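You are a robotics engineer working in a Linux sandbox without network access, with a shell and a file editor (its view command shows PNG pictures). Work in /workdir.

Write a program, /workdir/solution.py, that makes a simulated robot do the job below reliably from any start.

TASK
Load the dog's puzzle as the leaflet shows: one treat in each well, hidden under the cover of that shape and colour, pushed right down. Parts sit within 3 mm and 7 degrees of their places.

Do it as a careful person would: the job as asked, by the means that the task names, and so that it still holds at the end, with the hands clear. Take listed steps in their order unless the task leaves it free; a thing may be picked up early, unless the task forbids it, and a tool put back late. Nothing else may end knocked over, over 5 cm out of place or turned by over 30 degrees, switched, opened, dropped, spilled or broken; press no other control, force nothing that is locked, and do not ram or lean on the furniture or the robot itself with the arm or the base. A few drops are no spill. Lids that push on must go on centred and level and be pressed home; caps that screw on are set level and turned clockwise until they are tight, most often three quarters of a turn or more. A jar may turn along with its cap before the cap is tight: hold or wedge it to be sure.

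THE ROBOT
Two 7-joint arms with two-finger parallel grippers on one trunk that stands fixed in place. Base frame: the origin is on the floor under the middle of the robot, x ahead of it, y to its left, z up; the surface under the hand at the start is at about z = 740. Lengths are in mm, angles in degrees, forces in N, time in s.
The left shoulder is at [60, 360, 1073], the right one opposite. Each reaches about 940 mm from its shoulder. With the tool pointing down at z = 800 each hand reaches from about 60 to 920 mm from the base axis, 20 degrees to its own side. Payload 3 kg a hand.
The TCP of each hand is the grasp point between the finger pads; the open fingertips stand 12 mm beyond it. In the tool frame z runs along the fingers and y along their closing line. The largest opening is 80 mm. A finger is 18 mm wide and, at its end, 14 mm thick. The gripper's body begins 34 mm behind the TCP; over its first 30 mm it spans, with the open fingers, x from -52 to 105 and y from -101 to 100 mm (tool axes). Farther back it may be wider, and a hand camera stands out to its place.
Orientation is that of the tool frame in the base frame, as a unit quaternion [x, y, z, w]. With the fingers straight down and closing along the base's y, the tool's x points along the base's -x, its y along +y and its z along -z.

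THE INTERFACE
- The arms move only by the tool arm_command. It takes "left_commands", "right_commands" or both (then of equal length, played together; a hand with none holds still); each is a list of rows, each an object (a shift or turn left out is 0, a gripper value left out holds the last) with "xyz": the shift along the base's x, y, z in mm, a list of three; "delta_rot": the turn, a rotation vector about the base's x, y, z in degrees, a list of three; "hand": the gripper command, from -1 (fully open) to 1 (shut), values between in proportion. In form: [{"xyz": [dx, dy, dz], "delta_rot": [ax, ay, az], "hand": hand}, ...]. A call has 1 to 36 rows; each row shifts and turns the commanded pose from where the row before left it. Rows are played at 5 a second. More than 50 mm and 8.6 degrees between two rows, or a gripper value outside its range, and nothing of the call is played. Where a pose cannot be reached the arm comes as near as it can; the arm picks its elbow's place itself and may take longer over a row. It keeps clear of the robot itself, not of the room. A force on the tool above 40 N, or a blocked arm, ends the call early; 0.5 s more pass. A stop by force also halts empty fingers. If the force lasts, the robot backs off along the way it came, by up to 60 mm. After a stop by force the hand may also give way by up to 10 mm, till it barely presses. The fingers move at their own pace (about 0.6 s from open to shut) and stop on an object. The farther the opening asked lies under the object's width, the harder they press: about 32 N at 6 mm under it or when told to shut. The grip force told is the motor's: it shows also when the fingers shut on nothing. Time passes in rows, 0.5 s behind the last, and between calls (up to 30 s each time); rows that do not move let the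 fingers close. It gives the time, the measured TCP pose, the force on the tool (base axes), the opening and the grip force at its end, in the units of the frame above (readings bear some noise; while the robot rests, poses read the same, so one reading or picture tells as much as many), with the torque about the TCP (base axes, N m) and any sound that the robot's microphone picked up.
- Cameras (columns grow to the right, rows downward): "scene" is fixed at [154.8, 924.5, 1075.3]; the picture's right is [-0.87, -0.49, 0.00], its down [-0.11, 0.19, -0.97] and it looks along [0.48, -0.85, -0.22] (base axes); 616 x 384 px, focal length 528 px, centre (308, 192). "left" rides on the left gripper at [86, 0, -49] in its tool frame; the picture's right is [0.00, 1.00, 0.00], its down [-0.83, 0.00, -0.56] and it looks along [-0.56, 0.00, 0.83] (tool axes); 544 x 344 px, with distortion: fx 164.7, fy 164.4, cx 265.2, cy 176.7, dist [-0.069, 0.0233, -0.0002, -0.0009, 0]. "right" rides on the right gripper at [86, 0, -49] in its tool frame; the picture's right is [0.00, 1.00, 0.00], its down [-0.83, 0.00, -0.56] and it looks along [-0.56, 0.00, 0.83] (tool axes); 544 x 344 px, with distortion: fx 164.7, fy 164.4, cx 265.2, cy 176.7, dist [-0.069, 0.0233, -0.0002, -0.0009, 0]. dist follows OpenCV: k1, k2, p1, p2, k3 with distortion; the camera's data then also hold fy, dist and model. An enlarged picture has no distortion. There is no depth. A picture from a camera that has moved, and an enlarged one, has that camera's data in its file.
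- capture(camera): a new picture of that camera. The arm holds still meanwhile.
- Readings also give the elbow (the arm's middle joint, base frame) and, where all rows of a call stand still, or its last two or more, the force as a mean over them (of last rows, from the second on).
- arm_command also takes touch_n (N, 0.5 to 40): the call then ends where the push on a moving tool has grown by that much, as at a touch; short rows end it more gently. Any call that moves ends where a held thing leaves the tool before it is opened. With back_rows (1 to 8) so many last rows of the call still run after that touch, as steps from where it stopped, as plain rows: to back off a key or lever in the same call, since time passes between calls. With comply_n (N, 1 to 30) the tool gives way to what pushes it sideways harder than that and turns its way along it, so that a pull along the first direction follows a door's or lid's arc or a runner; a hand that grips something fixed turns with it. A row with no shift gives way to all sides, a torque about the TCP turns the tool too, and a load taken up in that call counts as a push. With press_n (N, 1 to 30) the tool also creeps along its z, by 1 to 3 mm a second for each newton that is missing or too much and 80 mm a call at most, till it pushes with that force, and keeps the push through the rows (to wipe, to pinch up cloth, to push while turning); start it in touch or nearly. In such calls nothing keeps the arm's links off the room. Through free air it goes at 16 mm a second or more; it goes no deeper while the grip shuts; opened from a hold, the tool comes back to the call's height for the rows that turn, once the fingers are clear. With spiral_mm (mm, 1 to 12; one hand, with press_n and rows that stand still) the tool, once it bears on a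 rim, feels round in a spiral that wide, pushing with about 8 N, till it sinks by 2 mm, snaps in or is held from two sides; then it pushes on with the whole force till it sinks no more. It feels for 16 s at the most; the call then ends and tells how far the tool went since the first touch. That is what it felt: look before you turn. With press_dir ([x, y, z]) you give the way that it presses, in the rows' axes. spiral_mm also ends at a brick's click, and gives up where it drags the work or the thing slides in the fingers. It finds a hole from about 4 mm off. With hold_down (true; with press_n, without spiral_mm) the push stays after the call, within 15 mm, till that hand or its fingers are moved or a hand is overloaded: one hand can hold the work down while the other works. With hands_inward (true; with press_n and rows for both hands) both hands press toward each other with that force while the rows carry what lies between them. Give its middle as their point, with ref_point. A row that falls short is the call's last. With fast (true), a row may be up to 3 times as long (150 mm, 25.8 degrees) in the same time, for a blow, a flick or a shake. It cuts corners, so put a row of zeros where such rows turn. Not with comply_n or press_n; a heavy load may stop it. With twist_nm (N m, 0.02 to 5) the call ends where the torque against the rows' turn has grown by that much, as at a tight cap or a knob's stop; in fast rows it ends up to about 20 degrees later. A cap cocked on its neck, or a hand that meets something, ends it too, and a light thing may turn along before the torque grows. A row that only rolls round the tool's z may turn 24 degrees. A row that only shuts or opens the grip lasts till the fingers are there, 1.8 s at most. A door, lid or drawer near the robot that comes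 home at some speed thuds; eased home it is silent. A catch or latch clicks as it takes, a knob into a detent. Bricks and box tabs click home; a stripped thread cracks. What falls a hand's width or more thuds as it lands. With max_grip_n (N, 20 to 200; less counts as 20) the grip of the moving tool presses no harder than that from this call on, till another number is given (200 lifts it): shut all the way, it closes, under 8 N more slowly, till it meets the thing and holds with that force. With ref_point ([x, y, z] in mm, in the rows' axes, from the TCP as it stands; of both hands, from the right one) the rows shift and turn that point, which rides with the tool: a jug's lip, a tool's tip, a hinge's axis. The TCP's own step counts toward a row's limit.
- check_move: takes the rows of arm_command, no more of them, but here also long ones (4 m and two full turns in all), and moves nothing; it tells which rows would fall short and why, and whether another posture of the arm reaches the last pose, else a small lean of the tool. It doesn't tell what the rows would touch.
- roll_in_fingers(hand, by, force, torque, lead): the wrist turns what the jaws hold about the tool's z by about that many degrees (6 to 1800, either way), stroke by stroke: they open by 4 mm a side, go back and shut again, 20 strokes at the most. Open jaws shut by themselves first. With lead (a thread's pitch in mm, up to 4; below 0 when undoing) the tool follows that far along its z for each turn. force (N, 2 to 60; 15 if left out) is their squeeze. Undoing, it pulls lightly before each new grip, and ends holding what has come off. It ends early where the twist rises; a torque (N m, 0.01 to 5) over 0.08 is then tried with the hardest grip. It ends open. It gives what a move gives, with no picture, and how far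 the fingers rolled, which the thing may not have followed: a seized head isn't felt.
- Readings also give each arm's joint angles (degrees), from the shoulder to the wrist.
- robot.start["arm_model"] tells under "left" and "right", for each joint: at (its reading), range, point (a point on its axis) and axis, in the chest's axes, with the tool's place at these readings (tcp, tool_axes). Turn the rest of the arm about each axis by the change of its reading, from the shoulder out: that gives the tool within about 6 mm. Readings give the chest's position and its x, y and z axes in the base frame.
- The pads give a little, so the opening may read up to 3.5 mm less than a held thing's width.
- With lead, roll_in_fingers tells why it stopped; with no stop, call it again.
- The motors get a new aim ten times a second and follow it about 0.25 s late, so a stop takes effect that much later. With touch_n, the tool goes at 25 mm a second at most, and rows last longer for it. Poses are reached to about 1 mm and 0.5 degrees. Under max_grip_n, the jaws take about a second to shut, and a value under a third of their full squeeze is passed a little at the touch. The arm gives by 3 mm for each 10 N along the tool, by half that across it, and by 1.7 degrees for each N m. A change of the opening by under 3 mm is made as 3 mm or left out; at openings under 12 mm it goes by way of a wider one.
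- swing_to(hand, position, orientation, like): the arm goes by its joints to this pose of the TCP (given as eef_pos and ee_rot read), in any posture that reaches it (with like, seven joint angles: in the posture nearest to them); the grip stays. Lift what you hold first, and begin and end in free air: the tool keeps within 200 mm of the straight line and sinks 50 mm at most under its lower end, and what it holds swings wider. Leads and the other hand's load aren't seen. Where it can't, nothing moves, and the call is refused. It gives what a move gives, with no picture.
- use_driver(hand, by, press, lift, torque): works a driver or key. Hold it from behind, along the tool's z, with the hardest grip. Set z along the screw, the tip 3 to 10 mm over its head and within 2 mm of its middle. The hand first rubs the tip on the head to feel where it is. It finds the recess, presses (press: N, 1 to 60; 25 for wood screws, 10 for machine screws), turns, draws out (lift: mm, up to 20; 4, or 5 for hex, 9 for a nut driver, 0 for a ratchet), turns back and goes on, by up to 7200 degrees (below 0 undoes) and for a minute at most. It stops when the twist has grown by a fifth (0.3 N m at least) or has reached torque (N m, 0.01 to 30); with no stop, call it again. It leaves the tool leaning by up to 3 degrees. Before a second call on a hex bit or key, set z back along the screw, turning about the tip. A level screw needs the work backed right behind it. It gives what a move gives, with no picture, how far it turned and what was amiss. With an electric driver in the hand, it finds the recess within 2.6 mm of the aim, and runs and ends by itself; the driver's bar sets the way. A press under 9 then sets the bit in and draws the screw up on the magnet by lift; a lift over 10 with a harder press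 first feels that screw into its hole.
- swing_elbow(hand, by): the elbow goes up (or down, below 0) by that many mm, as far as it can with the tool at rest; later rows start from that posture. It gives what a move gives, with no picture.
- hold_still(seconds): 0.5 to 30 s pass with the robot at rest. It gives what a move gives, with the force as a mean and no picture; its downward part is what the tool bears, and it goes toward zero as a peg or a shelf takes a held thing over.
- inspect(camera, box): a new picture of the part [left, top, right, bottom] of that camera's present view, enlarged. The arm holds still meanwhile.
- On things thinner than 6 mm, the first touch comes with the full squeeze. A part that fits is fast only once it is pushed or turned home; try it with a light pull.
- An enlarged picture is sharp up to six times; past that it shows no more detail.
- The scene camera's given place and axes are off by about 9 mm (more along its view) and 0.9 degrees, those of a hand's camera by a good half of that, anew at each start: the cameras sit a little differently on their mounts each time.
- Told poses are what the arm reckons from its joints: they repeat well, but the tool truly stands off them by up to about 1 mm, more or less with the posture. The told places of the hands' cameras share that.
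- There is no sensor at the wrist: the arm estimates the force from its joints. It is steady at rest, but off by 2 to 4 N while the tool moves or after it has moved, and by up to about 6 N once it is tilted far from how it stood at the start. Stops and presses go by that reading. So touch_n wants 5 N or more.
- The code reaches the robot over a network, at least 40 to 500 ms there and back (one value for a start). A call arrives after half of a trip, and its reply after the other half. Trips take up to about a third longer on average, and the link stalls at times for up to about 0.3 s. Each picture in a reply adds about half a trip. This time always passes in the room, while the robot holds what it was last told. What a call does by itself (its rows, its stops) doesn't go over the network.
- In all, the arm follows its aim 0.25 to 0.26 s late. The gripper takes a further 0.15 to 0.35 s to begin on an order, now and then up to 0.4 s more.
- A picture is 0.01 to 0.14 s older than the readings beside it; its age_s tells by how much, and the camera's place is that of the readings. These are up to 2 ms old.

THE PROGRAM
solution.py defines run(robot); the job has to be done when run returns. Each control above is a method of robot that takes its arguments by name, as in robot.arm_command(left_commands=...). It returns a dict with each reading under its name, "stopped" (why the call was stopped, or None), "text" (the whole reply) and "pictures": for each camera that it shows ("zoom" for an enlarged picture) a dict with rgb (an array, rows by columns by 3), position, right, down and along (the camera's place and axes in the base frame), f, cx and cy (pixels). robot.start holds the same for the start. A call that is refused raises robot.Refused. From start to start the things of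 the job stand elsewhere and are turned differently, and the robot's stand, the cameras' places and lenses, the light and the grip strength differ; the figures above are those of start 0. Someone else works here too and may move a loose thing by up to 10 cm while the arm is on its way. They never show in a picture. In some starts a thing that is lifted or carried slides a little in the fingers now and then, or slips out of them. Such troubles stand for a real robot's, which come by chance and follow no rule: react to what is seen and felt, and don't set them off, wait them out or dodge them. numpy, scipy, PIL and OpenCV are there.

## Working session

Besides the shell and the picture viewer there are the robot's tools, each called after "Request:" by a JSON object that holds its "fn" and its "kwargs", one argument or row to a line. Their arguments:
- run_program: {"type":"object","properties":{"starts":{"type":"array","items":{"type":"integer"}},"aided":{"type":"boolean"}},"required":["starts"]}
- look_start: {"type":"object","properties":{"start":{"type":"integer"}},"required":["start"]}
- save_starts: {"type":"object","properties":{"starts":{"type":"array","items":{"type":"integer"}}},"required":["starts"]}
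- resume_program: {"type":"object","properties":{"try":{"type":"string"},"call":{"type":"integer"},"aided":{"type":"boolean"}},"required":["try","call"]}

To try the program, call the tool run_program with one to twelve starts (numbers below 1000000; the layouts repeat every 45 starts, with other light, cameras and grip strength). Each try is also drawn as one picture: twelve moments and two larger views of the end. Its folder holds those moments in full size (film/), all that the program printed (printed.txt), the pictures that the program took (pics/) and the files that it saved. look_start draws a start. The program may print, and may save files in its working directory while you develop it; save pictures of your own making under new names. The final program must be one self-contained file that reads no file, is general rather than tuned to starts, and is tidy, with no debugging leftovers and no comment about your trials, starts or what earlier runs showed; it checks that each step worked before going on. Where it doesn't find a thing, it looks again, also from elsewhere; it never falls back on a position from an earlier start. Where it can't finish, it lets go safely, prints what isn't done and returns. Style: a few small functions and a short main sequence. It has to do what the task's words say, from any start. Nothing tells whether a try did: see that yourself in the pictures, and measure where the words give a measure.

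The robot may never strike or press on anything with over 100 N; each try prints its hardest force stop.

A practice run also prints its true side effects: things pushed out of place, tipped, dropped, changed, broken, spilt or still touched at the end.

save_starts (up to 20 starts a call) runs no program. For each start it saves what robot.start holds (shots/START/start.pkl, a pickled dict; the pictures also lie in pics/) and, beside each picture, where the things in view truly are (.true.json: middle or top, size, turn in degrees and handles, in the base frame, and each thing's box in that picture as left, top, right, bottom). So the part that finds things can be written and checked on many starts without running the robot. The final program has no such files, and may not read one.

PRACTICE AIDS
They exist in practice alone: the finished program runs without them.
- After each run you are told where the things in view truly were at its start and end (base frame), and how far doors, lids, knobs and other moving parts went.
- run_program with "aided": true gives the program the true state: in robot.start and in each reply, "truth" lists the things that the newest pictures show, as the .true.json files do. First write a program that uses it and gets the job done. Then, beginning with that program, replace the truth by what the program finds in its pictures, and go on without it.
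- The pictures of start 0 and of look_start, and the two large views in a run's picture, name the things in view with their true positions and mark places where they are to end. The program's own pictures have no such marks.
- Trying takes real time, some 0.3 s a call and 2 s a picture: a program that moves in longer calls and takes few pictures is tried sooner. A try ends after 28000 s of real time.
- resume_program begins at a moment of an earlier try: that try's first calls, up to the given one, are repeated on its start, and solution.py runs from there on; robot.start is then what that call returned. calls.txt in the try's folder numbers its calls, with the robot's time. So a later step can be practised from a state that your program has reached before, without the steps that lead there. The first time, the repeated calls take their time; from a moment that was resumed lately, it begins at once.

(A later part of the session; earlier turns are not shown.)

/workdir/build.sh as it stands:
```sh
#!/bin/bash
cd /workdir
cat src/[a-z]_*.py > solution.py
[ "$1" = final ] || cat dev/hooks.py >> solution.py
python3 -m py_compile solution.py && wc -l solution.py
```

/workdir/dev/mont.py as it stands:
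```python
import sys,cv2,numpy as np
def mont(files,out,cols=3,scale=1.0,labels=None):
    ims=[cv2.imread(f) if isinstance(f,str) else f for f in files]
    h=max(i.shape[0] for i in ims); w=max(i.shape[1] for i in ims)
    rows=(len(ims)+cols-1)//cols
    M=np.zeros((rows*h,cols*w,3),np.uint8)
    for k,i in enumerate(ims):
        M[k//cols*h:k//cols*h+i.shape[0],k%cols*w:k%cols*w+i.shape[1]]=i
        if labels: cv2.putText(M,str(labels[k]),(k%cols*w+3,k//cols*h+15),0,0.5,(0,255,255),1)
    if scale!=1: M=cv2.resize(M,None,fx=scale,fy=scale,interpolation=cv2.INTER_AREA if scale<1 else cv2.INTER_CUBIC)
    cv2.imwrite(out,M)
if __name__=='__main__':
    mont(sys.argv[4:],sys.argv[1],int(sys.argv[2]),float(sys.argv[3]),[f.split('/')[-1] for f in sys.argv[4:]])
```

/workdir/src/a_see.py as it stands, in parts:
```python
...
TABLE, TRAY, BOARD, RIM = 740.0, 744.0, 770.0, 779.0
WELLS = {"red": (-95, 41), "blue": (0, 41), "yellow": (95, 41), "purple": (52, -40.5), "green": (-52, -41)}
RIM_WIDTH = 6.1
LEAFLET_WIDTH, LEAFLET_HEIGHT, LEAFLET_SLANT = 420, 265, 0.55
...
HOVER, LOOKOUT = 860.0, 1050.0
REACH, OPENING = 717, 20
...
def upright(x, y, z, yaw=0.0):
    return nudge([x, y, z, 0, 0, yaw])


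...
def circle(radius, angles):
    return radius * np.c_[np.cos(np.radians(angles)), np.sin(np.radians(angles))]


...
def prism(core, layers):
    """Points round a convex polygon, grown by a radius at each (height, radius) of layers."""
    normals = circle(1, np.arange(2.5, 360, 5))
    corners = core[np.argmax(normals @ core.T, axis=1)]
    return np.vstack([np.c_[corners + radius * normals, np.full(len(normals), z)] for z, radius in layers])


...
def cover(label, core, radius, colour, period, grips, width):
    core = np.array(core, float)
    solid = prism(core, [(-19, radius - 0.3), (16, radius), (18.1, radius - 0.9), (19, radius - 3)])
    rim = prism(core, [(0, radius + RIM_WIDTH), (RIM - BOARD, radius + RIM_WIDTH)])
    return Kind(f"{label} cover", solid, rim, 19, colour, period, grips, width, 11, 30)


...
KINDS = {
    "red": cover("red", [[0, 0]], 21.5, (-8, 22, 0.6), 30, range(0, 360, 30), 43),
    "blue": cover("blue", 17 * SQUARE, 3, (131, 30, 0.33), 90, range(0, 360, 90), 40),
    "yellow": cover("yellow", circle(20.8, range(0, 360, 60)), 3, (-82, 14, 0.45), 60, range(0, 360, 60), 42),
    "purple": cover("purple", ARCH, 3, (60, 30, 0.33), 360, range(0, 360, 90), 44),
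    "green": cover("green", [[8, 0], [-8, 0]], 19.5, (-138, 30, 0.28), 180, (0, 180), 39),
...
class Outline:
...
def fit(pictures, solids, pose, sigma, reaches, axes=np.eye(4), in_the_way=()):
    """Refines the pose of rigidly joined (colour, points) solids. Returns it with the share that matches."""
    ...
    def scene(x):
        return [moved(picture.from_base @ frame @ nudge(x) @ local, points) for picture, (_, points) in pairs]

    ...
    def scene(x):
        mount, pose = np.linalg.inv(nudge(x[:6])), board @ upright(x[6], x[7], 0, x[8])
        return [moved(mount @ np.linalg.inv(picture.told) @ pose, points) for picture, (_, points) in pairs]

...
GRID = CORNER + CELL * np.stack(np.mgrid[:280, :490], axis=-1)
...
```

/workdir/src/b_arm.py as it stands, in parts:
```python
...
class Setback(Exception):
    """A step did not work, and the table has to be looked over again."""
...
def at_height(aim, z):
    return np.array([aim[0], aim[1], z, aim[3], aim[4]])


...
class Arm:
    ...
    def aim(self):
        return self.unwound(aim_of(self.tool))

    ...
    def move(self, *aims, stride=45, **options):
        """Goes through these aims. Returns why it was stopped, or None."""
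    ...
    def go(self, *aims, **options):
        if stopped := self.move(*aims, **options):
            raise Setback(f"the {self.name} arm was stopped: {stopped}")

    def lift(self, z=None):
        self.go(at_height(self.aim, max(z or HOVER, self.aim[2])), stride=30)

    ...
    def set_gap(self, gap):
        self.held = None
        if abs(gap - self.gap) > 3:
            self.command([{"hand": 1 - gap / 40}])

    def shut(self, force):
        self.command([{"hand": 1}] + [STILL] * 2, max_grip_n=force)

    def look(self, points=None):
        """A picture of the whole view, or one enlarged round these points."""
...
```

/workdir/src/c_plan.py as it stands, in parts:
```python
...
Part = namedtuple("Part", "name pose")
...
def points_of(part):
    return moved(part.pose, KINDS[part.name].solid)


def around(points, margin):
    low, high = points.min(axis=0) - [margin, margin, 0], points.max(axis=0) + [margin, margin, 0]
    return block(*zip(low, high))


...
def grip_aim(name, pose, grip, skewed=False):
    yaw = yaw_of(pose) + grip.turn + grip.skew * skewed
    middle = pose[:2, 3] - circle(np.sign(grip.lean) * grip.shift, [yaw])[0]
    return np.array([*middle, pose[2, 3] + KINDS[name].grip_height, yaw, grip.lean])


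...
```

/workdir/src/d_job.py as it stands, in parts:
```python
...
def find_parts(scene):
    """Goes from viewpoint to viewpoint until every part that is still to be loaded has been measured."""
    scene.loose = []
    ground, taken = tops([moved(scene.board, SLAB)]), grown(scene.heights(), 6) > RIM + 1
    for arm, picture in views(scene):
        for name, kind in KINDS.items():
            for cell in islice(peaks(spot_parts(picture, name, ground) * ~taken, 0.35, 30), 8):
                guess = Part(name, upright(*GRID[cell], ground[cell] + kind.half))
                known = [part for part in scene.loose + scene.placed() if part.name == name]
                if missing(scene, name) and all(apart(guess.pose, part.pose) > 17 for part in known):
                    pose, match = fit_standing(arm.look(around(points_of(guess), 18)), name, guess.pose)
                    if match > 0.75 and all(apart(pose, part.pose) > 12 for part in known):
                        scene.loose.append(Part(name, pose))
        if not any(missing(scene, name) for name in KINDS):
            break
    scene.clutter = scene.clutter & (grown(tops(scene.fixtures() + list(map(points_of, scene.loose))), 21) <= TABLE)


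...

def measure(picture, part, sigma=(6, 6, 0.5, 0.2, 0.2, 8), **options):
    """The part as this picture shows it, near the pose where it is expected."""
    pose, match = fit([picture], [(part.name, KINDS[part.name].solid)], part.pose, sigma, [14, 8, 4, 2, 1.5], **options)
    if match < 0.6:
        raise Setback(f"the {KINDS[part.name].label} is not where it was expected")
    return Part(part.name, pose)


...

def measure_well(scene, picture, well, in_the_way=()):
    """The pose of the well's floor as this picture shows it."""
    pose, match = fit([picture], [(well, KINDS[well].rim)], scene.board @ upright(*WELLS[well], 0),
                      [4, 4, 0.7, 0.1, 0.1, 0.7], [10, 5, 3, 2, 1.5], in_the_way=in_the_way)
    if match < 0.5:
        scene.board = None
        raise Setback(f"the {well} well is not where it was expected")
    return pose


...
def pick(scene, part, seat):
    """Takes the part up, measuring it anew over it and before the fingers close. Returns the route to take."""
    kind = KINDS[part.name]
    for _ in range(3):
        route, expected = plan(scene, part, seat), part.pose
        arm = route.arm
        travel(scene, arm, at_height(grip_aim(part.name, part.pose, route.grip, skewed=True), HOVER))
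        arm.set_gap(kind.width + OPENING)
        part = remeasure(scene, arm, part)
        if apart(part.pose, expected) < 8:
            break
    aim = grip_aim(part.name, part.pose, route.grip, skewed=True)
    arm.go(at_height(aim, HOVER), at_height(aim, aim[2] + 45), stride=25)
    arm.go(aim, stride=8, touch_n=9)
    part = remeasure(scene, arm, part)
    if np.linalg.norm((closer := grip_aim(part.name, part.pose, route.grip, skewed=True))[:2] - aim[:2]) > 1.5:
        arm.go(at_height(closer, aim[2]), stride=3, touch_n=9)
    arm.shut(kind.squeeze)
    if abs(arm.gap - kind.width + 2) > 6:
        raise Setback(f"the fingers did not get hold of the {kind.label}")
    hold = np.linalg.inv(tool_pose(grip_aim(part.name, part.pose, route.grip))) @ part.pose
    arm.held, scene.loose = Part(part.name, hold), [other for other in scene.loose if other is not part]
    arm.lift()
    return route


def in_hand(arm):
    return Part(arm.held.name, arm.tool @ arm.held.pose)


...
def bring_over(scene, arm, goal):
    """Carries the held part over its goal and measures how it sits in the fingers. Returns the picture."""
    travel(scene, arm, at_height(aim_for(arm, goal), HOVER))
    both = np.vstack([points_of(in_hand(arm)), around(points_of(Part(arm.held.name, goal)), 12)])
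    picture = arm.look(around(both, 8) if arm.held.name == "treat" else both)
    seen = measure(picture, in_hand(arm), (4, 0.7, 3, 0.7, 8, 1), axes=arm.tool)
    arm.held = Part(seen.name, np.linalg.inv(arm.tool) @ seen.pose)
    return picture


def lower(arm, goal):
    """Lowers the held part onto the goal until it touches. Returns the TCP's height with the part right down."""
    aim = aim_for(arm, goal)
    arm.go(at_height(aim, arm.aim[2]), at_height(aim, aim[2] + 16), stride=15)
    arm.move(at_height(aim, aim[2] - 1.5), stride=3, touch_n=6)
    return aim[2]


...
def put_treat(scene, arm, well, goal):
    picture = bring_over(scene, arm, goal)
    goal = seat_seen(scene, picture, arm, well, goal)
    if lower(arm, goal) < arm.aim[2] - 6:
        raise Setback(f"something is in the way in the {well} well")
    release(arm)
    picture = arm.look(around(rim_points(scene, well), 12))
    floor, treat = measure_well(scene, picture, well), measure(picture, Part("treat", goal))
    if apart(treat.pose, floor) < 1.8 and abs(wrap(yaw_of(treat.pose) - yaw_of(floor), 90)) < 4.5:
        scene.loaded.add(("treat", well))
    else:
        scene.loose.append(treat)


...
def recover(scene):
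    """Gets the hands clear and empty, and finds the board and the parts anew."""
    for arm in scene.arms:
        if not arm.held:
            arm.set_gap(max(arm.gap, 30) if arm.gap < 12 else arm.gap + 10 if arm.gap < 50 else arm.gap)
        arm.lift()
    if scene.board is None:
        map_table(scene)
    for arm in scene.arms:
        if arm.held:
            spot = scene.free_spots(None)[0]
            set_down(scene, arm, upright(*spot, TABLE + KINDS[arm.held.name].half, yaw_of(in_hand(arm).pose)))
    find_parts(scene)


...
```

```bash
cd /workdir; python3 - <<'E'
s=open('src/a_see.py').read()
s=s.replace('RIM_WIDTH = 6.1','RIM_WIDTH = 6.25')
s=s.replace('''    solid = prism(core, [(-19, radius - 0.3), (16, radius), (18.1, radius - 0.9), (19, radius - 3)])
    rim = prism(core, [(0, radius + RIM_WIDTH), (RIM - BOARD, radius + RIM_WIDTH)])
''','''    shoulder = [(15.7 + z, radius - 3.2 + r) for r, z in circle(3.1, range(0, 91, 30))]
    solid = prism(core, [(-19, radius - 0.3)] + shoulder)
    rim = prism(core, [(-0.7, radius + RIM_WIDTH), (RIM - BOARD, radius + RIM_WIDTH)])
''')
open('src/a_see.py','w').write(s)
s=open('src/d_job.py').read()
s=s.replace('''                guess = Part(name, upright(*GRID[cell], ground[cell] + kind.half))
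''','''                foot = max(ground[cell], TRAY if name == "treat" else TABLE)
                guess = Part(name, upright(*GRID[cell], foot + kind.half))
''')
a=s.index('def measure('); b=s.index('def measure_well')
s=s[:a]+'''def measure(pictures, part, sigma=(6, 6, 2, 0.2, 0.2, 8), **options):
    """The part as these pictures show it, near the pose where it is expected."""
    pose, match = fit(pictures, [(part.name, KINDS[part.name].solid)], part.pose, sigma, [14, 8, 4, 2, 1.5], **options)
    if match < 0.55:
        raise Setback(f"the {KINDS[part.name].label} is not where it was expected")
    return Part(part.name, pose)


def remeasure(scene, pictures, part):
    seen = measure(pictures, part)
    scene.loose = [seen if other is part else other for other in scene.loose]
    return seen


'''+s[b:]
s=s.replace('''        part = remeasure(scene, arm, part)
        if apart''','''        above = arm.look(around(points_of(part), 18))
        part = remeasure(scene, [above], part)
        if apart''')
s=s.replace('''    part = remeasure(scene, arm, part)
    if np.linalg.norm((closer := grip_aim(part.name, part.pose, route.grip, skewed=True))[:2] - aim[:2]) > 1.5:
        arm.go(at_height(closer, aim[2]), stride=3, touch_n=9)
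    arm.shut(kind.squeeze)
    if abs(arm.gap - kind.width + 2) > 6:
''','''    beside = arm.look(around(points_of(part), 12))
    part = remeasure(scene, [above, beside], measure([beside], part)._replace(pose=part.pose) and part)
    if np.linalg.norm((closer := grip_aim(part.name, part.pose, route.grip, skewed=True))[:3] - arm.aim[:3]) > 1.5:
        arm.go(closer, stride=2, touch_n=9)
    arm.shut(kind.squeeze)
    if abs(arm.gap - kind.width + 2) > 6:
        arm.set_gap(kind.width + OPENING)
''')
s=s.replace("part = remeasure(scene, [above, beside], measure([beside], part)._replace(pose=part.pose) and part)","part = remeasure(scene, [beside], part)")
s=s.replace('measure(picture, in_hand(arm), (4, 0.7, 3, 0.7, 8, 1)','measure([picture], in_hand(arm), (4, 0.7, 3, 0.7, 4, 1)')
s=s.replace('measure(picture, Part("treat", goal))','measure([picture], Part("treat", goal), (6, 6, 0.2, 0.2, 0.2, 8))')
s=s.replace('''    arm.go(at_height(aim, arm.aim[2]), at_height(aim, aim[2] + 16), stride=15)
    arm.move(at_height(aim, aim[2] - 1.5), stride=3, touch_n=6)
''','''    arm.go(at_height(aim, arm.aim[2]), at_height(aim, aim[2] + 14), stride=15)
    arm.move(at_height(aim, max(aim[2] - 0.7, goal[2, 3] + 13.5 if arm.held.name == "treat" else 0)), stride=1.5, touch_n=6)
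''')
s=s.replace('''        if not arm.held:
            arm.set_gap(max(arm.gap, 30) if arm.gap < 12 else arm.gap + 10 if arm.gap < 50 else arm.gap)
''','')
open('src/d_job.py','w').write(s)
s=open('src/b_arm.py').read()
s=s.replace('''        self.go(at_height(self.aim, max(z or HOVER, self.aim[2])), stride=30)''','''        if self.aim[2] < z - 2:
            self.go(at_height(self.aim, z), stride=30)''').replace('def lift(self, z=None)','def lift(self, z=HOVER)')
open('src/b_arm.py','w').write(s)
E
cat > dev/check.py <<'E'
"""usage: check.py < pasted 'at the end' is not available; reads calls/truth from run folder if present"""
E
ls runs/009_start0 | grep -v jpg; cat runs/009_start0/printed.txt | head -5; tail -3 runs/009_start0/calls.txt | cut -c1-300; ./build.sh
```

```text
calls.txt
film
film.png
log.txt
pics
printed.txt
shots.pkl
solution.py
Looking again: the treat is not where it was expected.
Not done: the treat is not in the purple well.
Not done: the treat is not in the green well.
Not done: the red cover is not in the red well.
Not done: the blue cover is not in the blue well.
365 575.8 s arm_command
366 576.0 s inspect
367 579.6 s arm_command
1013 solution.py
```

Request:
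{"fn": "run_program", "kwargs": {
  "starts": [0,3]
}}

```text
start 0: the program ran to its end; ended at 1002 s after 595 calls; force stops 0; side effects: dp square on the floor; picture: runs/010_start0/film.png
truly, at the start (base frame, mm): puzzle board middle [612.0, 217.0, 759.0], turned 162.0 degrees; dog treat middle [641.0, 494.0, 753.0], turned -92.0 degrees; red round cover middle [636.0, -67.0, 759.0], turned -1.0 degrees; dog treat middle [648.0, 442.0, 753.0], turned -89.0 degrees; blue square cover middle [726.0, 18.0, 759.0], turned 60.0 degrees; dog treat middle [705.0, 503.0, 753.0], turned -75.0 degrees; yellow hexagonal cover middle [502.0, -9.0, 759.0], turned 42.0 degrees; dog treat middle [712.0, 451.0, 753.0], turned -80.0 degrees; green oval cover middle [679.0, -157.0, 759.0], turned 91.0 degrees; dog treat middle [773.0, 486.0, 753.0], turned -92.0 degrees; purple arched cover middle [600.0, 0.0, 759.0], turned -2.0 degrees; feeder cover middle [670.0, -305.0, 754.0], turned -90.0 degrees; ant moat middle [815.0, -295.0, 753.0], turned -90.0 degrees; hanger rod middle [815.0, -390.0, 795.0], turned 90.0 degrees; nectar dish middle [690.0, -530.0, 774.0], turned -90.0 degrees
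truly, at the end (base frame, mm): puzzle board middle [612.0, 217.0, 759.0], turned 162.0 degrees; dog treat middle [510.0, 209.0, 779.0], turned -108.0 degrees; red round cover middle [690.0, 149.0, 789.0], turned 3.0 degrees; blue square cover middle [229.0, -284.0, 20.0], turned 114.0 degrees; dog treat middle [575.0, 272.0, 779.0], turned -108.0 degrees; yellow hexagonal cover middle [502.0, -9.0, 759.0], turned 42.0 degrees; dog treat middle [599.0, 180.0, 779.0], turned -108.0 degrees; green oval cover middle [679.0, -157.0, 759.0], turned 91.0 degrees; dog treat middle [674.0, 240.0, 779.0], turned -108.0 degrees; purple arched cover middle [600.0, 0.0, 759.0], turned -2.0 degrees; nectar dish middle [690.0, -530.0, 774.0], turned -90.0 degrees; feeder flower middle [585.0, -765.0, 746.0], turned -67.0 degrees; feeder flower middle [655.0, -695.0, 746.0], turned -21.0 degrees
Looking again: the blue cover is not where it was expected.
Looking again: the blue cover is not where it was expected.
Looking again: the blue cover is not where it was expected.
Looking again: the blue cover is not where it was expected.
Looking again: the blue cover is not where it was expected.
Looking again: no blue cover was found.
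Looking again: no blue cover was found.
Looking again: no blue cover was found.
Looking again: no blue cover was found.
Looking again: no blue cover was found.
Looking again: no blue cover was found.
Looking again: no blue cover was found.
Looking again: no blue cover was found.
Looking again: no blue cover was found.
Looking again: no blue cover was found.
Looking again: no blue cover was found.
Not done: the blue cover is not in the blue well.
Not done: the yellow cover is not in the yellow well.
Not done: the purple cover is not in the purple well.
Not done: the green cover is not in the green well.

start 3: the program ran to its end; ended at 425 s after 262 calls; force stops 0; side effects: none; picture: runs/010_start3/film.png
truly, at the start (base frame, mm): puzzle board middle [554.0, 74.0, 759.0], turned -8.0 degrees; dog treat middle [560.0, 334.0, 753.0], turned -85.0 degrees; red round cover middle [658.0, -156.0, 759.0], turned -167.0 degrees; dog treat middle [574.0, 284.0, 753.0], turned -81.0 degrees; blue square cover middle [725.0, -213.0, 759.0], turned -72.0 degrees; dog treat middle [623.0, 351.0, 753.0], turned -68.0 degrees; yellow hexagonal cover middle [476.0, -142.0, 759.0], turned -148.0 degrees; dog treat middle [636.0, 301.0, 753.0], turned -73.0 degrees; green oval cover middle [519.0, -246.0, 759.0], turned -86.0 degrees; dog treat middle [692.0, 343.0, 753.0], turned -85.0 degrees; purple arched cover middle [703.0, -88.0, 759.0], turned -7.0 degrees; treat plate middle [630.0, 326.0, 746.0], turned -75.0 degrees; feeder cover middle [670.0, -405.0, 754.0], turned -90.0 degrees; puzzle leaflet middle [976.0, -9.0, 873.0], turned -80.0 degrees; ant moat middle [815.0, -395.0, 753.0], turned -90.0 degrees
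truly, at the end (base frame, mm): puzzle board middle [554.0, 74.0, 759.0], turned -8.0 degrees; dog treat middle [600.0, 28.0, 779.0], turned -98.0 degrees; red round cover middle [465.0, 126.0, 789.0], turned -178.0 degrees; blue square cover middle [559.0, 114.0, 789.0], turned -98.0 degrees; dog treat middle [497.0, 40.0, 779.0], turned -98.0 degrees; yellow hexagonal cover middle [654.0, 101.0, 789.0], turned -128.0 degrees; green oval cover middle [496.0, 39.0, 789.0], turned -8.0 degrees; purple arched cover middle [601.0, 27.0, 789.0], turned -8.0 degrees; feeder cover middle [670.0, -405.0, 754.0], turned -90.0 degrees; treat plate middle [630.0, 326.0, 746.0], turned -75.0 degrees; nectar dish middle [690.0, -630.0, 774.0], turned -90.0 degrees
Looking again: the red cover is not where it was expected.
Looking again: the purple cover is not where it was expected.
```

```bash
cd /workdir; awk '/load \(.red., .red/{f=1} f' runs/010_start0/log.txt | head -130 | cut -c1-250; grep -E 'put_treat measure treat' runs/010_start*/log.txt; tail -qn1 runs/010_start*/log.txt
```

```text
load ('red', 'red')
 plan red [636.  -65.2 759.    7.    0. ] left Grip(turn=270, lean=0, skew=0, shift=0) goal [691.1 149.8 789.   11.9   0. ] cost 0.5
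  L t193 n13  [636.1 -65.3 859.3 -83.1  -0.2] gap 30.4 F [1.5, -1.5, -1.0] J [ 21  46  20  85 -18  53 -37] 
  L t195 n1  [636.1 -65.4 859.4 -83.1  -0.2] gap 62.5 F [1.6, -1.6, -1.1] J [ 21  46  20  85 -18  53 -37] 
   fit remeasure measure red [636.  -65.2 759.    7.    0. ] d [ 1.3 -1.4 -0.5  0.   0. ] match 1.00 pic 44
  L t197 n5  [637.7 -66.  814.6 -83.1   0.2] gap 62.5 F [0.8, 0.4, -0.8] J [ 22  50  19  84 -19  49 -36] 
  L t200 n8 {'touch_n': 9} [636.1 -67.2 769.7 -83.1   0.2] gap 62.5 F [1.9, 0.7, -0.6] J [ 22  55  18  82 -20  46 -36] 
   fit remeasure measure red [637.4 -66.6 758.5   7.    0. ] d [ 0.4 -0.8  0.6 -0.3  0. ] match 0.81 pic 45
  L t201 n3 {'touch_n': 9} [638.7 -67.2 770.1 -83.1  -0.3] gap 62.5 F [1.0, -0.2, -0.2] J [ 23  56  18  81 -20  47 -36] 
  L t203 n3 {'max_grip_n': 30} [638.6 -67.1 769.9 -83.1  -0.3] gap 42.0 F [0.8, 0.0, -0.1] J [ 23  56  18  81 -20  47 -36] 
  L t205 n6  [638.2 -66.9 860.5 -83.1  -0.3] gap 42.0 F [1.4, 0.2, -1.5] J [ 21  46  20  84 -18  54 -37] 
  L t208 n11  [691.4 149.9 859.9 -78.1   0.1] gap 42.0 F [0.0, -1.1, -0.6] J [  3  37  18 100 -15  45 -51] 
   fit bring_over measure red [691.4 149.9 848.9  11.9   0.3] d [ 0.6 -0.1 -0.4  0.   0.1] match 0.57 pic 46
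   fit seat_seen measure_well red [691.1 149.8 770.  161.9   0. ] d [ 0.2  0.4  0.2 -0.   0. ] match 1.00 pic 46
   fit load put_cover treat [691.1 149.8 779.  161.9   0. ] d [ 0.8  1.1 -0.1  0.5  0. ] match 0.79 pic 46
lower (array([691.3, 150.2, 789.2,  11.9,   0. ]), array([690.6, 150.3, 800.5, -78.1,  -0.1]))
  L t211 n7  [690.7 150.2 814.3 -78.1   0.1] gap 42.0 F [2.0, -1.7, -1.5] J [  4  41  16 100 -16  41 -50] 
  L t214 n12 {'touch_n': 6} [690.6 149.6 800.4 -78.1  -0.2] gap 42.0 F [0.9, -1.3, -1.2] J [  4  43  16  99 -17  40 -49] 
  L t215 n1  [690.3 150.2 800.2 -78.1  -0.2] gap 55.9 F [-0.1, 0.6, -1.3] J [  4  43  16  99 -17  40 -49] 
  L t217 n4  [690.2 150.3 835.4 -78.1  -0.2] gap 55.9 F [1.0, 0.1, -3.4] J [  3  39  17 100 -16  43 -50] 
push_home 
  L t218 n1  [690.3 150.4 835.4 -78.1  -0.2] gap 13.2 F [0.9, -0.1, -3.4] J [  3  39  17 100 -16  43 -50] 
  L t220 n7 {'touch_n': 7} [691.5 149.4 820.4 -78.1  -0.2] gap 13.2 F [0.3, -0.1, -0.1] J [  4  41  16  99 -16  42 -50] stopped in row 6 (left hand): the force on the tool changed by as much as was asked; the commanded pose now lies on the row's line
  L t222 n6 {'press_n': 14, 'press_dir': [0, 0, -1]} [692.4 149.3 820.4 -78.1  -0.1] gap 13.5 F [-1.3, 1.9, 13.7] J [  4  41  16  99 -16  42 -50] 
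  L t224 n4  [691.2 150.4 851.6 -78.   -0.2] gap 13.2 F [1.8, -2.5, -2.4] J [  3  38  17 100 -15  45 -50] 
load ('blue', 'blue')
 plan blue [726.   20.2 759.  -30.    0. ] right Grip(turn=90, lean=0, skew=0, shift=0) goal [600.8 179.3 789.  -18.1   0. ] cost 0.5
  L t228 n17  [ 379.7  519.2 1050.8   -0.3    0. ] gap 13.2 F [0.7, -1.6, 0.2] J [-26 -33  -1 154   0  59 -27] 
  R t233 n23  [725.9  20.7 859.8  60.   -0.1] gap 80.0 F [0.4, -1.0, 0.0] J [  8  61  37  64 -36  65 -16] 
  R t235 n1  [725.9  20.7 860.   60.   -0.1] gap 60.0 F [0.5, -1.2, -0.1] J [  8  61  37  64 -36  65 -16] 
   fit remeasure measure blue [726.   20.2 759.  -30.    0. ] d [-0.7 -1.2 -0.2 -0.3  0. ] match 1.00 pic 47
  R t237 n5  [724.9  18.6 814.8  60.    0.2] gap 60.0 F [0.9, -0.1, -0.6] J [  8  65  35  64 -36  61 -16] 
  R t240 n8 {'touch_n': 9} [725.4  19.6 769.9  59.7  -0.1] gap 60.0 F [1.6, -0.7, -1.8] J [ 10  70  33  61 -37  59 -16] 
   fit remeasure measure blue [725.3  18.9 758.7 -30.3   0. ] d [ 0.5  0.7  0.4 -0.2  0. ] match 0.69 pic 48
  R t242 n3 {'max_grip_n': 30} [725.5  19.5 770.1  59.7  -0.1] gap 39.8 F [1.5, -0.7, -1.7] J [ 10  70  33  61 -37  59 -16] 
  R t243 n5  [725.5  19.5 859.3  59.7  -0.1] gap 39.8 F [2.6, -0.2, -0.4] J [  8  61  37  64 -35  65 -16] 
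  R t246 n10  [601.  179.2 860.5  71.6  -0.1] gap 39.8 F [2.6, -0.3, -1.3] J [ 22  61  38  65 -37  65 -12] 
   fit bring_over measure blue [601.  179.2 849.5 -18.4   0.1] d [-0.9 -1.  -2.8 -0.2  0.1] match 0.43 pic 49
SETBACK the blue cover is not where it was expected pic 49
recover 
  R t251 n17  [ 279.7 -117.2  860.2   71.6   -0.1] gap 39.8 F [0.4, 0.6, -1.0] J [-79  17 116 167 -38  26   2] 
   fit bring_over measure blue [ 279.7 -117.2  849.2  -18.4    0.1] d [-0.8 -0.7  1.1 -0.2  0.2] match 0.69 pic 50
lower (array([ 280. , -117. ,  759. ,  -18.4,    0. ]), array([ 280.8, -116.4,  768.9,   71.8,    0.2]))
  R t254 n9  [ 280.8 -116.7  783.1   72.2    0.3] gap 39.8 F [1.9, 0.5, -0.5] J [  0  15  34 162 -56  10  16] 
  R t257 n12 {'touch_n': 6} [ 280.3 -116.4  770.3   71.6    0.3] gap 39.8 F [2.3, 0.5, -1.5] J [  6  18  26 160 -66   9  26] stopped in row 10 (right hand): the force on the tool changed by as much as was asked; the commanded pose now lies on the row
  R t258 n1  [ 280.5 -116.4  770.1   71.6    0.3] gap 53.9 F [2.5, 1.3, -1.9] J [  6  18  26 160 -66   9  26] 
  R t260 n5  [ 280.7 -116.3  860.1   71.7    0.3] gap 53.9 F [1.6, 0.1, -0.3] J [  0 -14  56 168  32  23 -46] 
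find_parts 
  R t264 n15  [ 379.8 -521.1 1049.9   -0.2   -0. ] gap 53.9 F [0.5, -0.1, 1.3] J [-40 -34  13 154   8  60 -34] 
  L t267 n9  [ 470.4  329.9 1050.1   -0.2   -0.1] gap 13.2 F [-0.6, -0.1, 0.3] J [-15 -23  18 145   8  58  -3] 
   wide 51
   standing blue [595. 198. 789.   0.   0.] -> [585.8 190.4 789.   71.3   0. ] match 0.34 pic 52
   standing yellow [499. -12. 759.   0.   0.] -> [502.8  -8.3 758.9 -18.1   0. ] match 1.00 pic 53
   standing purple [595.  -6. 759.   0.   0.] -> [599.8   1.5 758.9  -1.8   0. ] match 0.99 pic 54
   standing green [ 682. -153.  759.    0.    0.] -> [ 678.7 -153.5  758.9   90.9    0. ] match 0.99 pic 55
  L t271 n9  [ 610.5  200.4 1050.     0.5   -0. ] gap 13.2 F [1.2, -0.1, -0.3] J [-11   6  28 115  -3  60  19] 
   wide 56
   standing blue [583. 171. 789.   0.   0.] -> [593.9 176.8 789.  -17.7   0. ] match 0.45 pic 57
  L t275 n12  [ 379.2  519.9 1049.8   -0.2    0.1] gap 13.2 F [1.5, -1.4, -1.1] J [-27 -33   1 154   0  59 -27] 
  R t279 n14  [ 599.6 -169.5 1050.4   -0.2   -0. ] gap 53.9 F [-0.4, -0.1, -0.2] J [-28   8  49 115  -7  60  24] 
   wide 58
   standing blue [607. 159. 789.   0.   0.] -> [596.  152.9 789.  -18.9   0. ] match 0.35 pic 59
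  R t282 n8  [ 460.4  -89.8 1049.6    0.2   -0.2] gap 53.9 F [0.7, -0.1, -0.5] J [-22 -16  53 132  16  59  22] 
   wide 60
   standing blue [ 280. -123.  759.    0.    0.] -> [ 279.3 -117.   759.   -19.     0. ] match 0.61 pic 61
  R t286 n13  [ 379.8 -520.3 1049.1    0.2   -0.2] gap 53.9 F [1.2, -1.0, -1.2] J [-34 -33   7 154   4  59 -30] 
  L t290 n14  [ 430.2   89.3 1050.4   -0.3    0. ] gap 13.2 F [0.5, 0.7, -1.5] J [ -9 -19  43 137  15  58  24] 
   wide 62
   standing blue [ 286. -111.  759.    0.    0.] -> [ 281.2 -117.1  759.   -17.7    0. ] match 1.00 pic 63
load ('blue', 'blue')
 plan blue [ 281.2 -117.1  759.   -17.7    0. ] right Grip(turn=90, lean=0, skew=0, shift=0) goal [600.8 179.3 789.  -18.1   0. ] cost 0.9
  L t294 n13  [ 380.4  521.1 1050.     0.2   -0. ] gap 13.2 F [-0.5, -1.7, -2.1] J [-26 -33   0 154   0  59 -26] 
  R t298 n18  [ 280.7 -117.4  860.8   72.     0.1] gap 53.9 F [1.7, -0.5, 0.4] J [  6 -13  49 168  26  22 -42] 
  R t299 n1  [ 281.1 -117.1  860.8   72.     0.1] gap 59.8 F [0.7, 0.2, -0.7] J [  6 -13  49 168  26  22 -42] 
   fit remeasure measure blue [ 281.2 -117.1  759.   -17.7    0. ] d [-1.5  0.2 -0.1 -0.6  0. ] match 1.00 pic 64
  R t302 n5  [ 279.5 -116.8  814.8   71.4    0.2] gap 59.8 F [-0.2, -1.4, -0.1] J [ -7   3  51 168 -15  10 -13] 
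  R t304 n8 {'touch_n': 9} [ 280.3 -116.6  769.5   71.9    0.2] gap 59.8 F [-0.9, -1.0, -1.8] J [ 18  16  16 161 -57   6  18] 
   fit remeasure measure blue [ 279.7 -117.   758.9  -18.3    0. ] d [ 0.3  0.7  0.2 -0.4  0. ] match 0.62 pic 65
  R t306 n3 {'max_grip_n': 30} [ 280.3 -116.6  769.5   71.9    0.2] gap 40.4 F [-0.6, -0.6, -1.9] J [ 18  16  16 161 -57   6  18] 
  R t309 n6  [ 279.3 -116.6  860.5   71.7   -0.1] gap 40.4 F [2.0, -0.4, -0.2] J [ -2 -16  60 168  34  25 -47] 
  R t313 n17  [601.2 179.6 859.8  72.2   0.1] gap 40.4 F [1.5, -0.2, -0.2] J [ 23  60  36  65 -34  64 -13] 
   fit bring_over measure blue [601.2 179.6 848.8 -17.8   0.1] d [-1.  -0.8 -2.6 -0.4  0.2] match 0.43 pic 66
SETBACK the blue cover is not where it was expected pic 66
recover 
  R t318 n17  [ 280.2 -116.6  860.1   72.2    0.1] gap 40.4 F [2.5, 0.2, -1.1] J [ -5 -17  63 167  37  25 -50] 
   fit bring_over measure blue [ 280.2 -116.6  849.1  -17.8    0.1] d [-0.9  0.1  0.9 -0.3  0.1] match 0.86 pic 67
lower (array([ 280. , -117. ,  759. ,  -17.8,    0. ]), array([ 280.9, -117.1,  769.1,   72.4,    0.2]))
  R t321 n9  [ 280.3 -116.9  783.2   72.5    0.3] gap 40.4 F [1.3, 1.0, -0.7] J [  2  15  32 162 -56   9  16] 
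  R t324 n12 {'touch_n': 6} [ 281.1 -117.6  769.4   72.5    0.3] gap 40.4 F [2.1, 0.2, -1.4] J [  7  18  25 160 -65   8  23] stopped in row 11 (right hand): the force on the tool changed by as much as was asked; the commanded pose now lies on the row
  R t325 n1  [ 281.1 -117.6  769.3   72.5    0.3] gap 54.3 F [1.9, 0.2, -1.2] J [  7  18  25 160 -65   8  23] 
  R t327 n6  [ 281.2 -117.8  860.    72.5    0.3] gap 54.3 F [1.0, -1.1, -0.9] J [-72  22 108 166 -47  28   7] 
find_parts 
  R t331 n15  [ 380.  -519.6 1049.9    0.1    0.1] gap 54.3 F [0.5, -0.4, -0.1] J [-138   66  122  149  -51   85   16] 
  L t334 n9  [ 470.1  329.8 1049.8   -0.1   -0.2] gap 13.2 F [-0.5, -1.1, -2.3] J [-14 -23  18 145   8  58  -2] 
   wide 68
   standing blue [580. 177. 789.   0.   0.] -> [584.3 186.8 789.   72.    0. ] match 0.36 pic 69
   standing yellow [499. -12. 759.   0.   0.] -> [502.7  -8.5 758.9 -17.9   0. ] match 1.00 pic 70
   standing purple [595.  -6. 759.   0.   0.] -> [599.8   1.2 758.9  -1.7   0. ] match 1.00 pic 71
   standing green [ 679. -153.  759.    0.    0.] -> [ 678.8 -154.   758.9   90.4    0. ] match 0.99 pic 72
  L t338 n9  [ 610.2  199.8 1050.2   -0.     0. ] gap 13.2 F [1.7, -0.7, 0.0] J [-10   6  27 115  -3  60  19] 
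   wide 73
   standing blue [583. 171. 789.   0.   0.] -> [594.1 176.7 789.   72.2   0. ] match 0.42 pic 74
  L t342 n12  [ 378.7  520.3 1050.    -0.     0.1] gap 13.2 F [1.0, -1.7, -1.3] J [-26 -33   0 154   0  59 -27] 
  R t346 n14  [ 600.3 -169.2 1050.1    0.2    0.1] gap 54.3 F [0.4, 0.6, -1.9] J [-55  28  83 114 -30  66  40] 
   wide 75
   standing blue [607. 159. 789.   0.   0.] -> [596.3 153.1 789.  -18.8   0. ] match 0.35 pic 76
  R t349 n8  [ 460.3  -89.8 1050.1   -0.3   -0.2] gap 54.3 F [1.4, 0.8, -1.0] J [-73  27 112 132 -28  63  56] 
   wide 77
   standing blue [ 292. -117.  759.    0.    0.] -> [ 280.  -117.9  759.    71.9    0. ] match 0.82 pic 78
load ('blue', 'blue')
 plan blue [ 280.  -117.9  759.    71.9    0. ] right Grip(turn=0, lean=0, skew=0, shift=0) goal [600.8 179.3 789.   71.9   0. ] cost 0.9
  R t354 n18  [ 279.8 -118.   860.5   72.    -0.2] gap 54.3 F [2.4, 0.5, -0.7] J [-66  30 100 165 -58  36  15] 
  R t356 n1  [ 279.9 -118.2  860.5   72.    -0.2] gap 60.3 F [2.4, 0.3, -0.8] J [-66  30 100 165 -58  36  15] 
   fit remeasure measure blue [ 280.  -117.9  759.    71.9    0. ] d [-0.1  0.2 -0.1  0.7  0. ] match 1.00 pic 79
  R t358 n5  [ 280.4 -118.   814.3   72.6    0.3] gap 60.3 F [0.9, 0.7, -0.7] J [-35  12  70 165 -46  15   7] 
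  R t361 n8 {'touch_n': 9} [ 279.5 -117.8  770.3   72.6    0.3] gap 60.3 F [2.3, -0.8, -1.2] J [-10  22  40 159 -74  14  29] 
   fit remeasure measure blue [ 279.9 -117.8  758.9   72.6    0. ] d [ 0.6  0.5  0.  -0.9  0. ] match 0.67 pic 80
  R t363 n3 {'max_grip_n': 30} [ 279.5 -118.   770.3   72.5    0. ] gap 39.8 F [1.2, -1.4, -1.5] J [-10  22  40 159 -74  15  29] 
  R t365 n5  [ 279.  -118.1  859.8   72.6   -0.1] gap 39.8 F [1.0, 0.3, -1.4] J [-74  20 110 167 -43  28   5] 
  R t369 n17  [601.6 179.6 860.3  71.7  -0.2] gap 39.8 F [1.1, -1.8, -1.5] J [ 21  62  40  65 -40  66 -11] 
   fit bring_over measure blue [601.7 179.5 849.3  71.7   0.6] d [-0.6 -0.2 -3.1 -0.2 -0. ] match 0.42 pic 81
SETBACK the blue cover is not where it was expected pic 81
recover 
  R t374 n17  [ 280.6 -116.9  859.4   71.6    0.1] gap 39.8 F [2.4, 0.0, -1.2] J [-74  20 110 166 -43  27   5] 
   fit bring_over measure blue [ 280.6 -116.9  848.4   71.6    0.2] d [-0.3  0.9  0.2 -0.2  0.5] match 0.64 pic 82
lower (array([ 280. , -117. ,  759. ,   71.7,    0. ]), array([ 280.3, -118.1,  769.8,   71.9,    0.8]))
  R t377 n9  [ 280.3 -117.5  784.6   72.1    0.8] gap 39.8 F [1.0, -1.4, 0.2] J [ -4  16  37 162 -60  10  19] 
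  R t380 n13 {'touch_n': 6} [ 280.8 -119.4  770.5   72.2    0.4] gap 39.8 F [0.0, -2.1, 7.0] J [  1  19  30 160 -68  10  26] stopped in row 13 (right hand): the force on the tool changed by as much as was asked; the commanded pose now lies on the row
  R t381 n1  [ 280.8 -119.3  770.6   72.2    0.4] gap 53.9 F [1.5, 0.2, -0.8] J [  1  19  30 160 -68  10  26] 
  R t383 n5  [ 280.7 -119.1  860.2   72.2    0.7] gap 53.9 F [1.6, 0.7, -0.2] J [-81  17 118 168 -38  24   1] 
runs/010_start0/log.txt:   fit put_treat measure treat [691.3 150.2 779.3 -18.1   0. ] d [ 0.3  1.  -0.  -0.5  0. ] match 0.96 pic 27
runs/010_start0/log.txt:   fit put_treat measure treat [601.  179.5 779.4 -18.1   0. ] d [-0.3  0.7 -0.   0.1  0. ] match 0.74 pic 31
runs/010_start0/log.txt:   fit put_treat measure treat [510.4 208.7 779.1 -18.1   0. ] d [0.4 0.2 0.  0.  0. ] match 1.00 pic 35
runs/010_start0/log.txt:   fit put_treat measure treat [576.4 272.5 779.3 -18.1   0. ] d [-0.2  0.3 -0.  -0.1  0. ] match 0.72 pic 39
runs/010_start0/log.txt:   fit put_treat measure treat [675.4 240.8 779.2 -18.2   0. ] d [-0.2  0.1 -0.   0.3  0. ] match 0.99 pic 43
runs/010_start3/log.txt:   fit put_treat measure treat [464.3 126.7 779.5  82.2   0. ] d [ 0.   0.1 -0.  -0.9  0. ] match 0.71 pic 29
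runs/010_start3/log.txt:   fit put_treat measure treat [558.5 114.1 779.4  -7.8   0. ] d [ 0.   0.3 -0.  -0.3 -0. ] match 0.69 pic 33
runs/010_start3/log.txt:   fit put_treat measure treat [652.7 101.3 779.4  -7.8   0. ] d [ 0.1 -0.2  0.   0.1 -0. ] match 0.99 pic 37
runs/010_start3/log.txt:   fit put_treat measure treat [599.1  26.8 779.3  -7.8   0. ] d [-0.4  0.3 -0.  -0.  -0. ] match 0.65 pic 41
runs/010_start3/log.txt:   fit put_treat measure treat [495.7  39.6 779.2  -7.8   0. ] d [ 0.5  0.3 -0.  -0.3 -0. ] match 0.74 pic 45
END 6 pics 282 real 869 leaflets [array([829., 174., 740.,  -4.,   0.]), array([ 886., -516.,  740.,    2.,    0.])]
END 10 pics 84 real 431 leaflets [array([880., -27., 740.,  10.,   0.]), array([ 883., -633.,  740.,    0.,    0.])]
```

View /workdir/runs/010_start3/film.png

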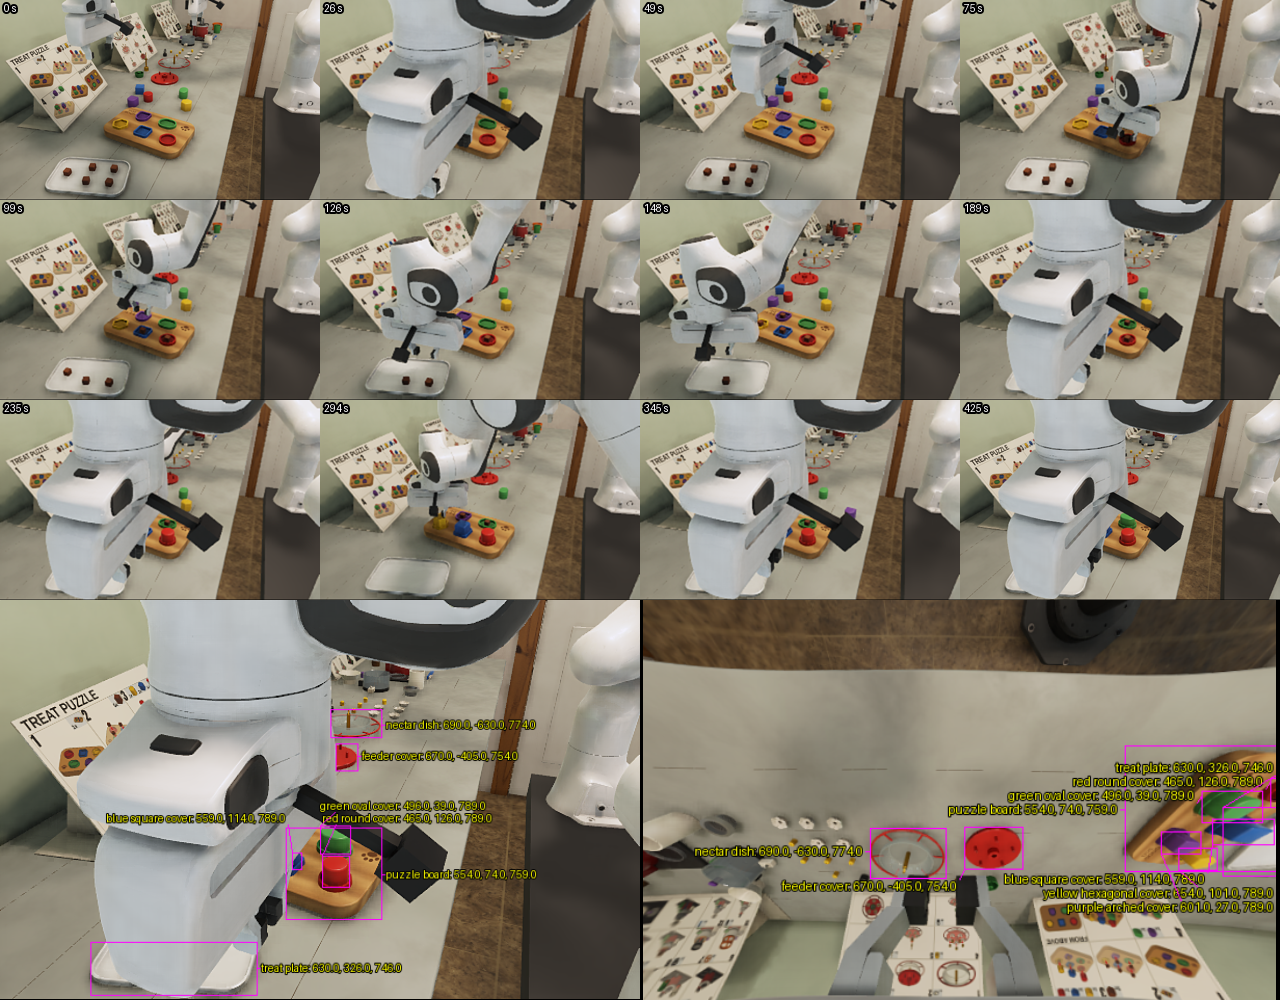

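```bash
cd /workdir; grep -E 'bring_over measure|remeasure measure [^t]|SETBACK|put_cover|press_n' runs/010_start3/log.txt | grep -v 'measure treat' | cut -c1-170; cd runs;  python3 ../dev/mont.py ../dev/m.png 3 1 010_start0/o04[5689].jpg 010_start0/o050.jpg $(grep -E 'bring_over measure [^t]' 010_start3/log.txt | awk '{printf "010_start3/o%03d.jpg ", $NF}' | cut -d' ' -f1-7)
```

```text
   fit remeasure measure red [ 655.6 -158.7  759.     7.2    0. ] d [ 2.3  4.  -0.5  0.4  0. ] match 0.90 pic 46
   fit remeasure measure red [ 657.9 -154.7  758.4    7.6    0. ] d [-0.3  0.9  0.8  0.   0. ] match 0.53 pic 47
SETBACK the red cover is not where it was expected pic 47
   fit remeasure measure red [ 655.5 -158.9  759.     4.3    0. ] d [ 2.5  4.4 -0.7  0.   0. ] match 0.93 pic 55
   fit remeasure measure red [ 658.  -154.5  758.3    4.3    0. ] d [-0.1  0.7  0.8 -0.1  0. ] match 0.60 pic 56
   fit bring_over measure red [464.7 126.3 849.2  -7.9   0. ] d [0.6 0.3 1.1 0.  0.6] match 0.60 pic 57
   fit load put_cover treat [464.1 126.6 779.   -7.8   0. ] d [ 1.3  1.5  0.1 -1.1  0. ] match 0.81 pic 57
  R t225 n6 {'press_n': 14, 'press_dir': [0, 0, -1]} [466.2 127.2 819.9  82.8   0.5] gap 13.3 F [-0.4, -5.3, 14.9] J [ 20  41  32 107 -32  41 -13] 
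   fit remeasure measure blue [ 722.4 -215.9  759.    17.1    0. ] d [2.4 3.6 0.3 0.4 0. ] match 1.00 pic 58
   fit remeasure measure blue [ 724.8 -212.3  759.3   17.4    0. ] d [ 0.3  0.6  0.3 -1.7  0. ] match 0.71 pic 59
   fit bring_over measure blue [557.8 113.4 849.   -7.4   0.1] d [0.5 0.1 0.6 0.2 0.1] match 0.60 pic 60
   fit load put_cover treat [558.2 113.7 779.   -7.8   0. ] d [ 1.4  1.8 -0.1 -0.3  0. ] match 1.00 pic 60
  R t249 n6 {'press_n': 10, 'press_dir': [0, 0, -1]} [559.3 114.3 800.7  81.6   0.1] gap 39.7 F [0.0, -2.2, 9.4] J [ 18  50  30  91 -31  47 -20] 
  R t258 n6 {'press_n': 14, 'press_dir': [0, 0, -1]} [559.5 114.1 820.1  81.6   0.2] gap 12.5 F [-1.0, -2.2, 14.5] J [ 18  48  30  92 -30  48 -21] 
   fit remeasure measure yellow [ 473.6 -145.5  759.    31.2    0. ] d [2.  3.1 0.5 0.7 0. ] match 1.00 pic 61
   fit remeasure measure yellow [ 475.6 -142.4  759.4   31.9    0. ] d [-0.  -0.3 -0.2 -0.1 -0. ] match 0.93 pic 62
   fit bring_over measure yellow [652.8 100.4 849.4  52.2   0.3] d [-0.1 -0.4 -0.4 -0.  -0.1] match 0.84 pic 63
   fit load put_cover treat [652.3 100.8 779.   -7.8   0. ] d [0.6 0.1 0.  0.1 0. ] match 1.00 pic 63
  L t294 n6 {'press_n': 14, 'press_dir': [0, 0, -1]} [653.2 100.7 819.9 -67.8   0.6] gap 12.5 F [-1.8, 1.4, 14.3] J [ -4  42  29 104 -28  42 -27] 
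   fit remeasure measure purple [700.3 -90.9 758.9  -7.6   0. ] d [ 2.6  3.2 -0.5  0.   0. ] match 1.00 pic 64
   fit remeasure measure purple [702.9 -87.7 758.5  -7.6   0. ] d [-0.1  0.8  0.8  0.1 -0. ] match 0.69 pic 65
   fit bring_over measure purple [598.7  26.4 848.1  -7.9   0.2] d [ 0.1 -0.5  0.8  0.   0. ] match 0.46 pic 66
SETBACK the purple cover is not where it was expected pic 66
   fit bring_over measure purple [ 370.1 -105.2  849.4   -7.9    0.5] d [ 0.1 -0.4  0.8 -0.1  0.2] match 0.69 pic 67
   fit remeasure measure purple [ 369.6 -104.3  759.    -8.5    0. ] d [ 1.  -0.7 -0.2  0.1  0. ] match 1.00 pic 79
   fit remeasure measure purple [ 370.6 -105.1  758.8   -8.4    0. ] d [ 0.3  1.   0.6 -0.3  0. ] match 0.72 pic 80
   fit bring_over measure purple [597.7  25.7 848.6  -7.9   0.3] d [0.5 0.5 1.3 0.2 0. ] match 0.56 pic 81
   fit load put_cover treat [598.6  25.9 779.   -7.8   0. ] d [ 1.2  2.8 -0.1 -0.4  0. ] match 0.91 pic 81
  R t372 n6 {'press_n': 10, 'press_dir': [0, 0, -1]} [600.5  27.3 799.9  81.7  -0.2] gap 39.5 F [-2.4, -4.2, 9.3] J [ 11  46  27  98 -29  43 -29] 
  R t380 n6 {'press_n': 14, 'press_dir': [0, 0, -1]} [600.5  26.6 820.   81.7  -0.2] gap 13.5 F [-4.5, -5.5, 14.8] J [ 11  44  28  99 -28  44 -30] 
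   fit remeasure measure green [ 515.9 -248.8  759.    92.7    0. ] d [ 1.8  2.9 -0.2  1.   0. ] match 1.00 pic 82
   fit remeasure measure green [ 517.8 -245.9  758.9   93.7    0. ] d [ 0.5 -0.3  0.3  0.2  0. ] match 0.99 pic 83
   fit bring_over measure green [495.8  40.4 849.  172.2   0.3] d [-0.3 -0.1  0.7  0.   0.8] match 0.78 pic 84
   fit load put_cover treat [495.5  39.5 779.   -7.8   0. ] d [1.4 0.3 0.  0.1 0. ] match 0.96 pic 84
  L t412 n6 {'press_n': 10, 'press_dir': [0, 0, -1]} [496.   38.8 799.7  -7.8   1. ] gap 38.8 F [-1.3, 1.9, 10.1] J [  3  31  31 127 -34  29  53] 
  L t420 n6 {'press_n': 14, 'press_dir': [0, 0, -1]} [496.2  39.2 820.1  -7.9   1.2] gap 12.7 F [-2.2, 5.7, 16.1] J [  1  28  33 128 -32  30  51] 
```

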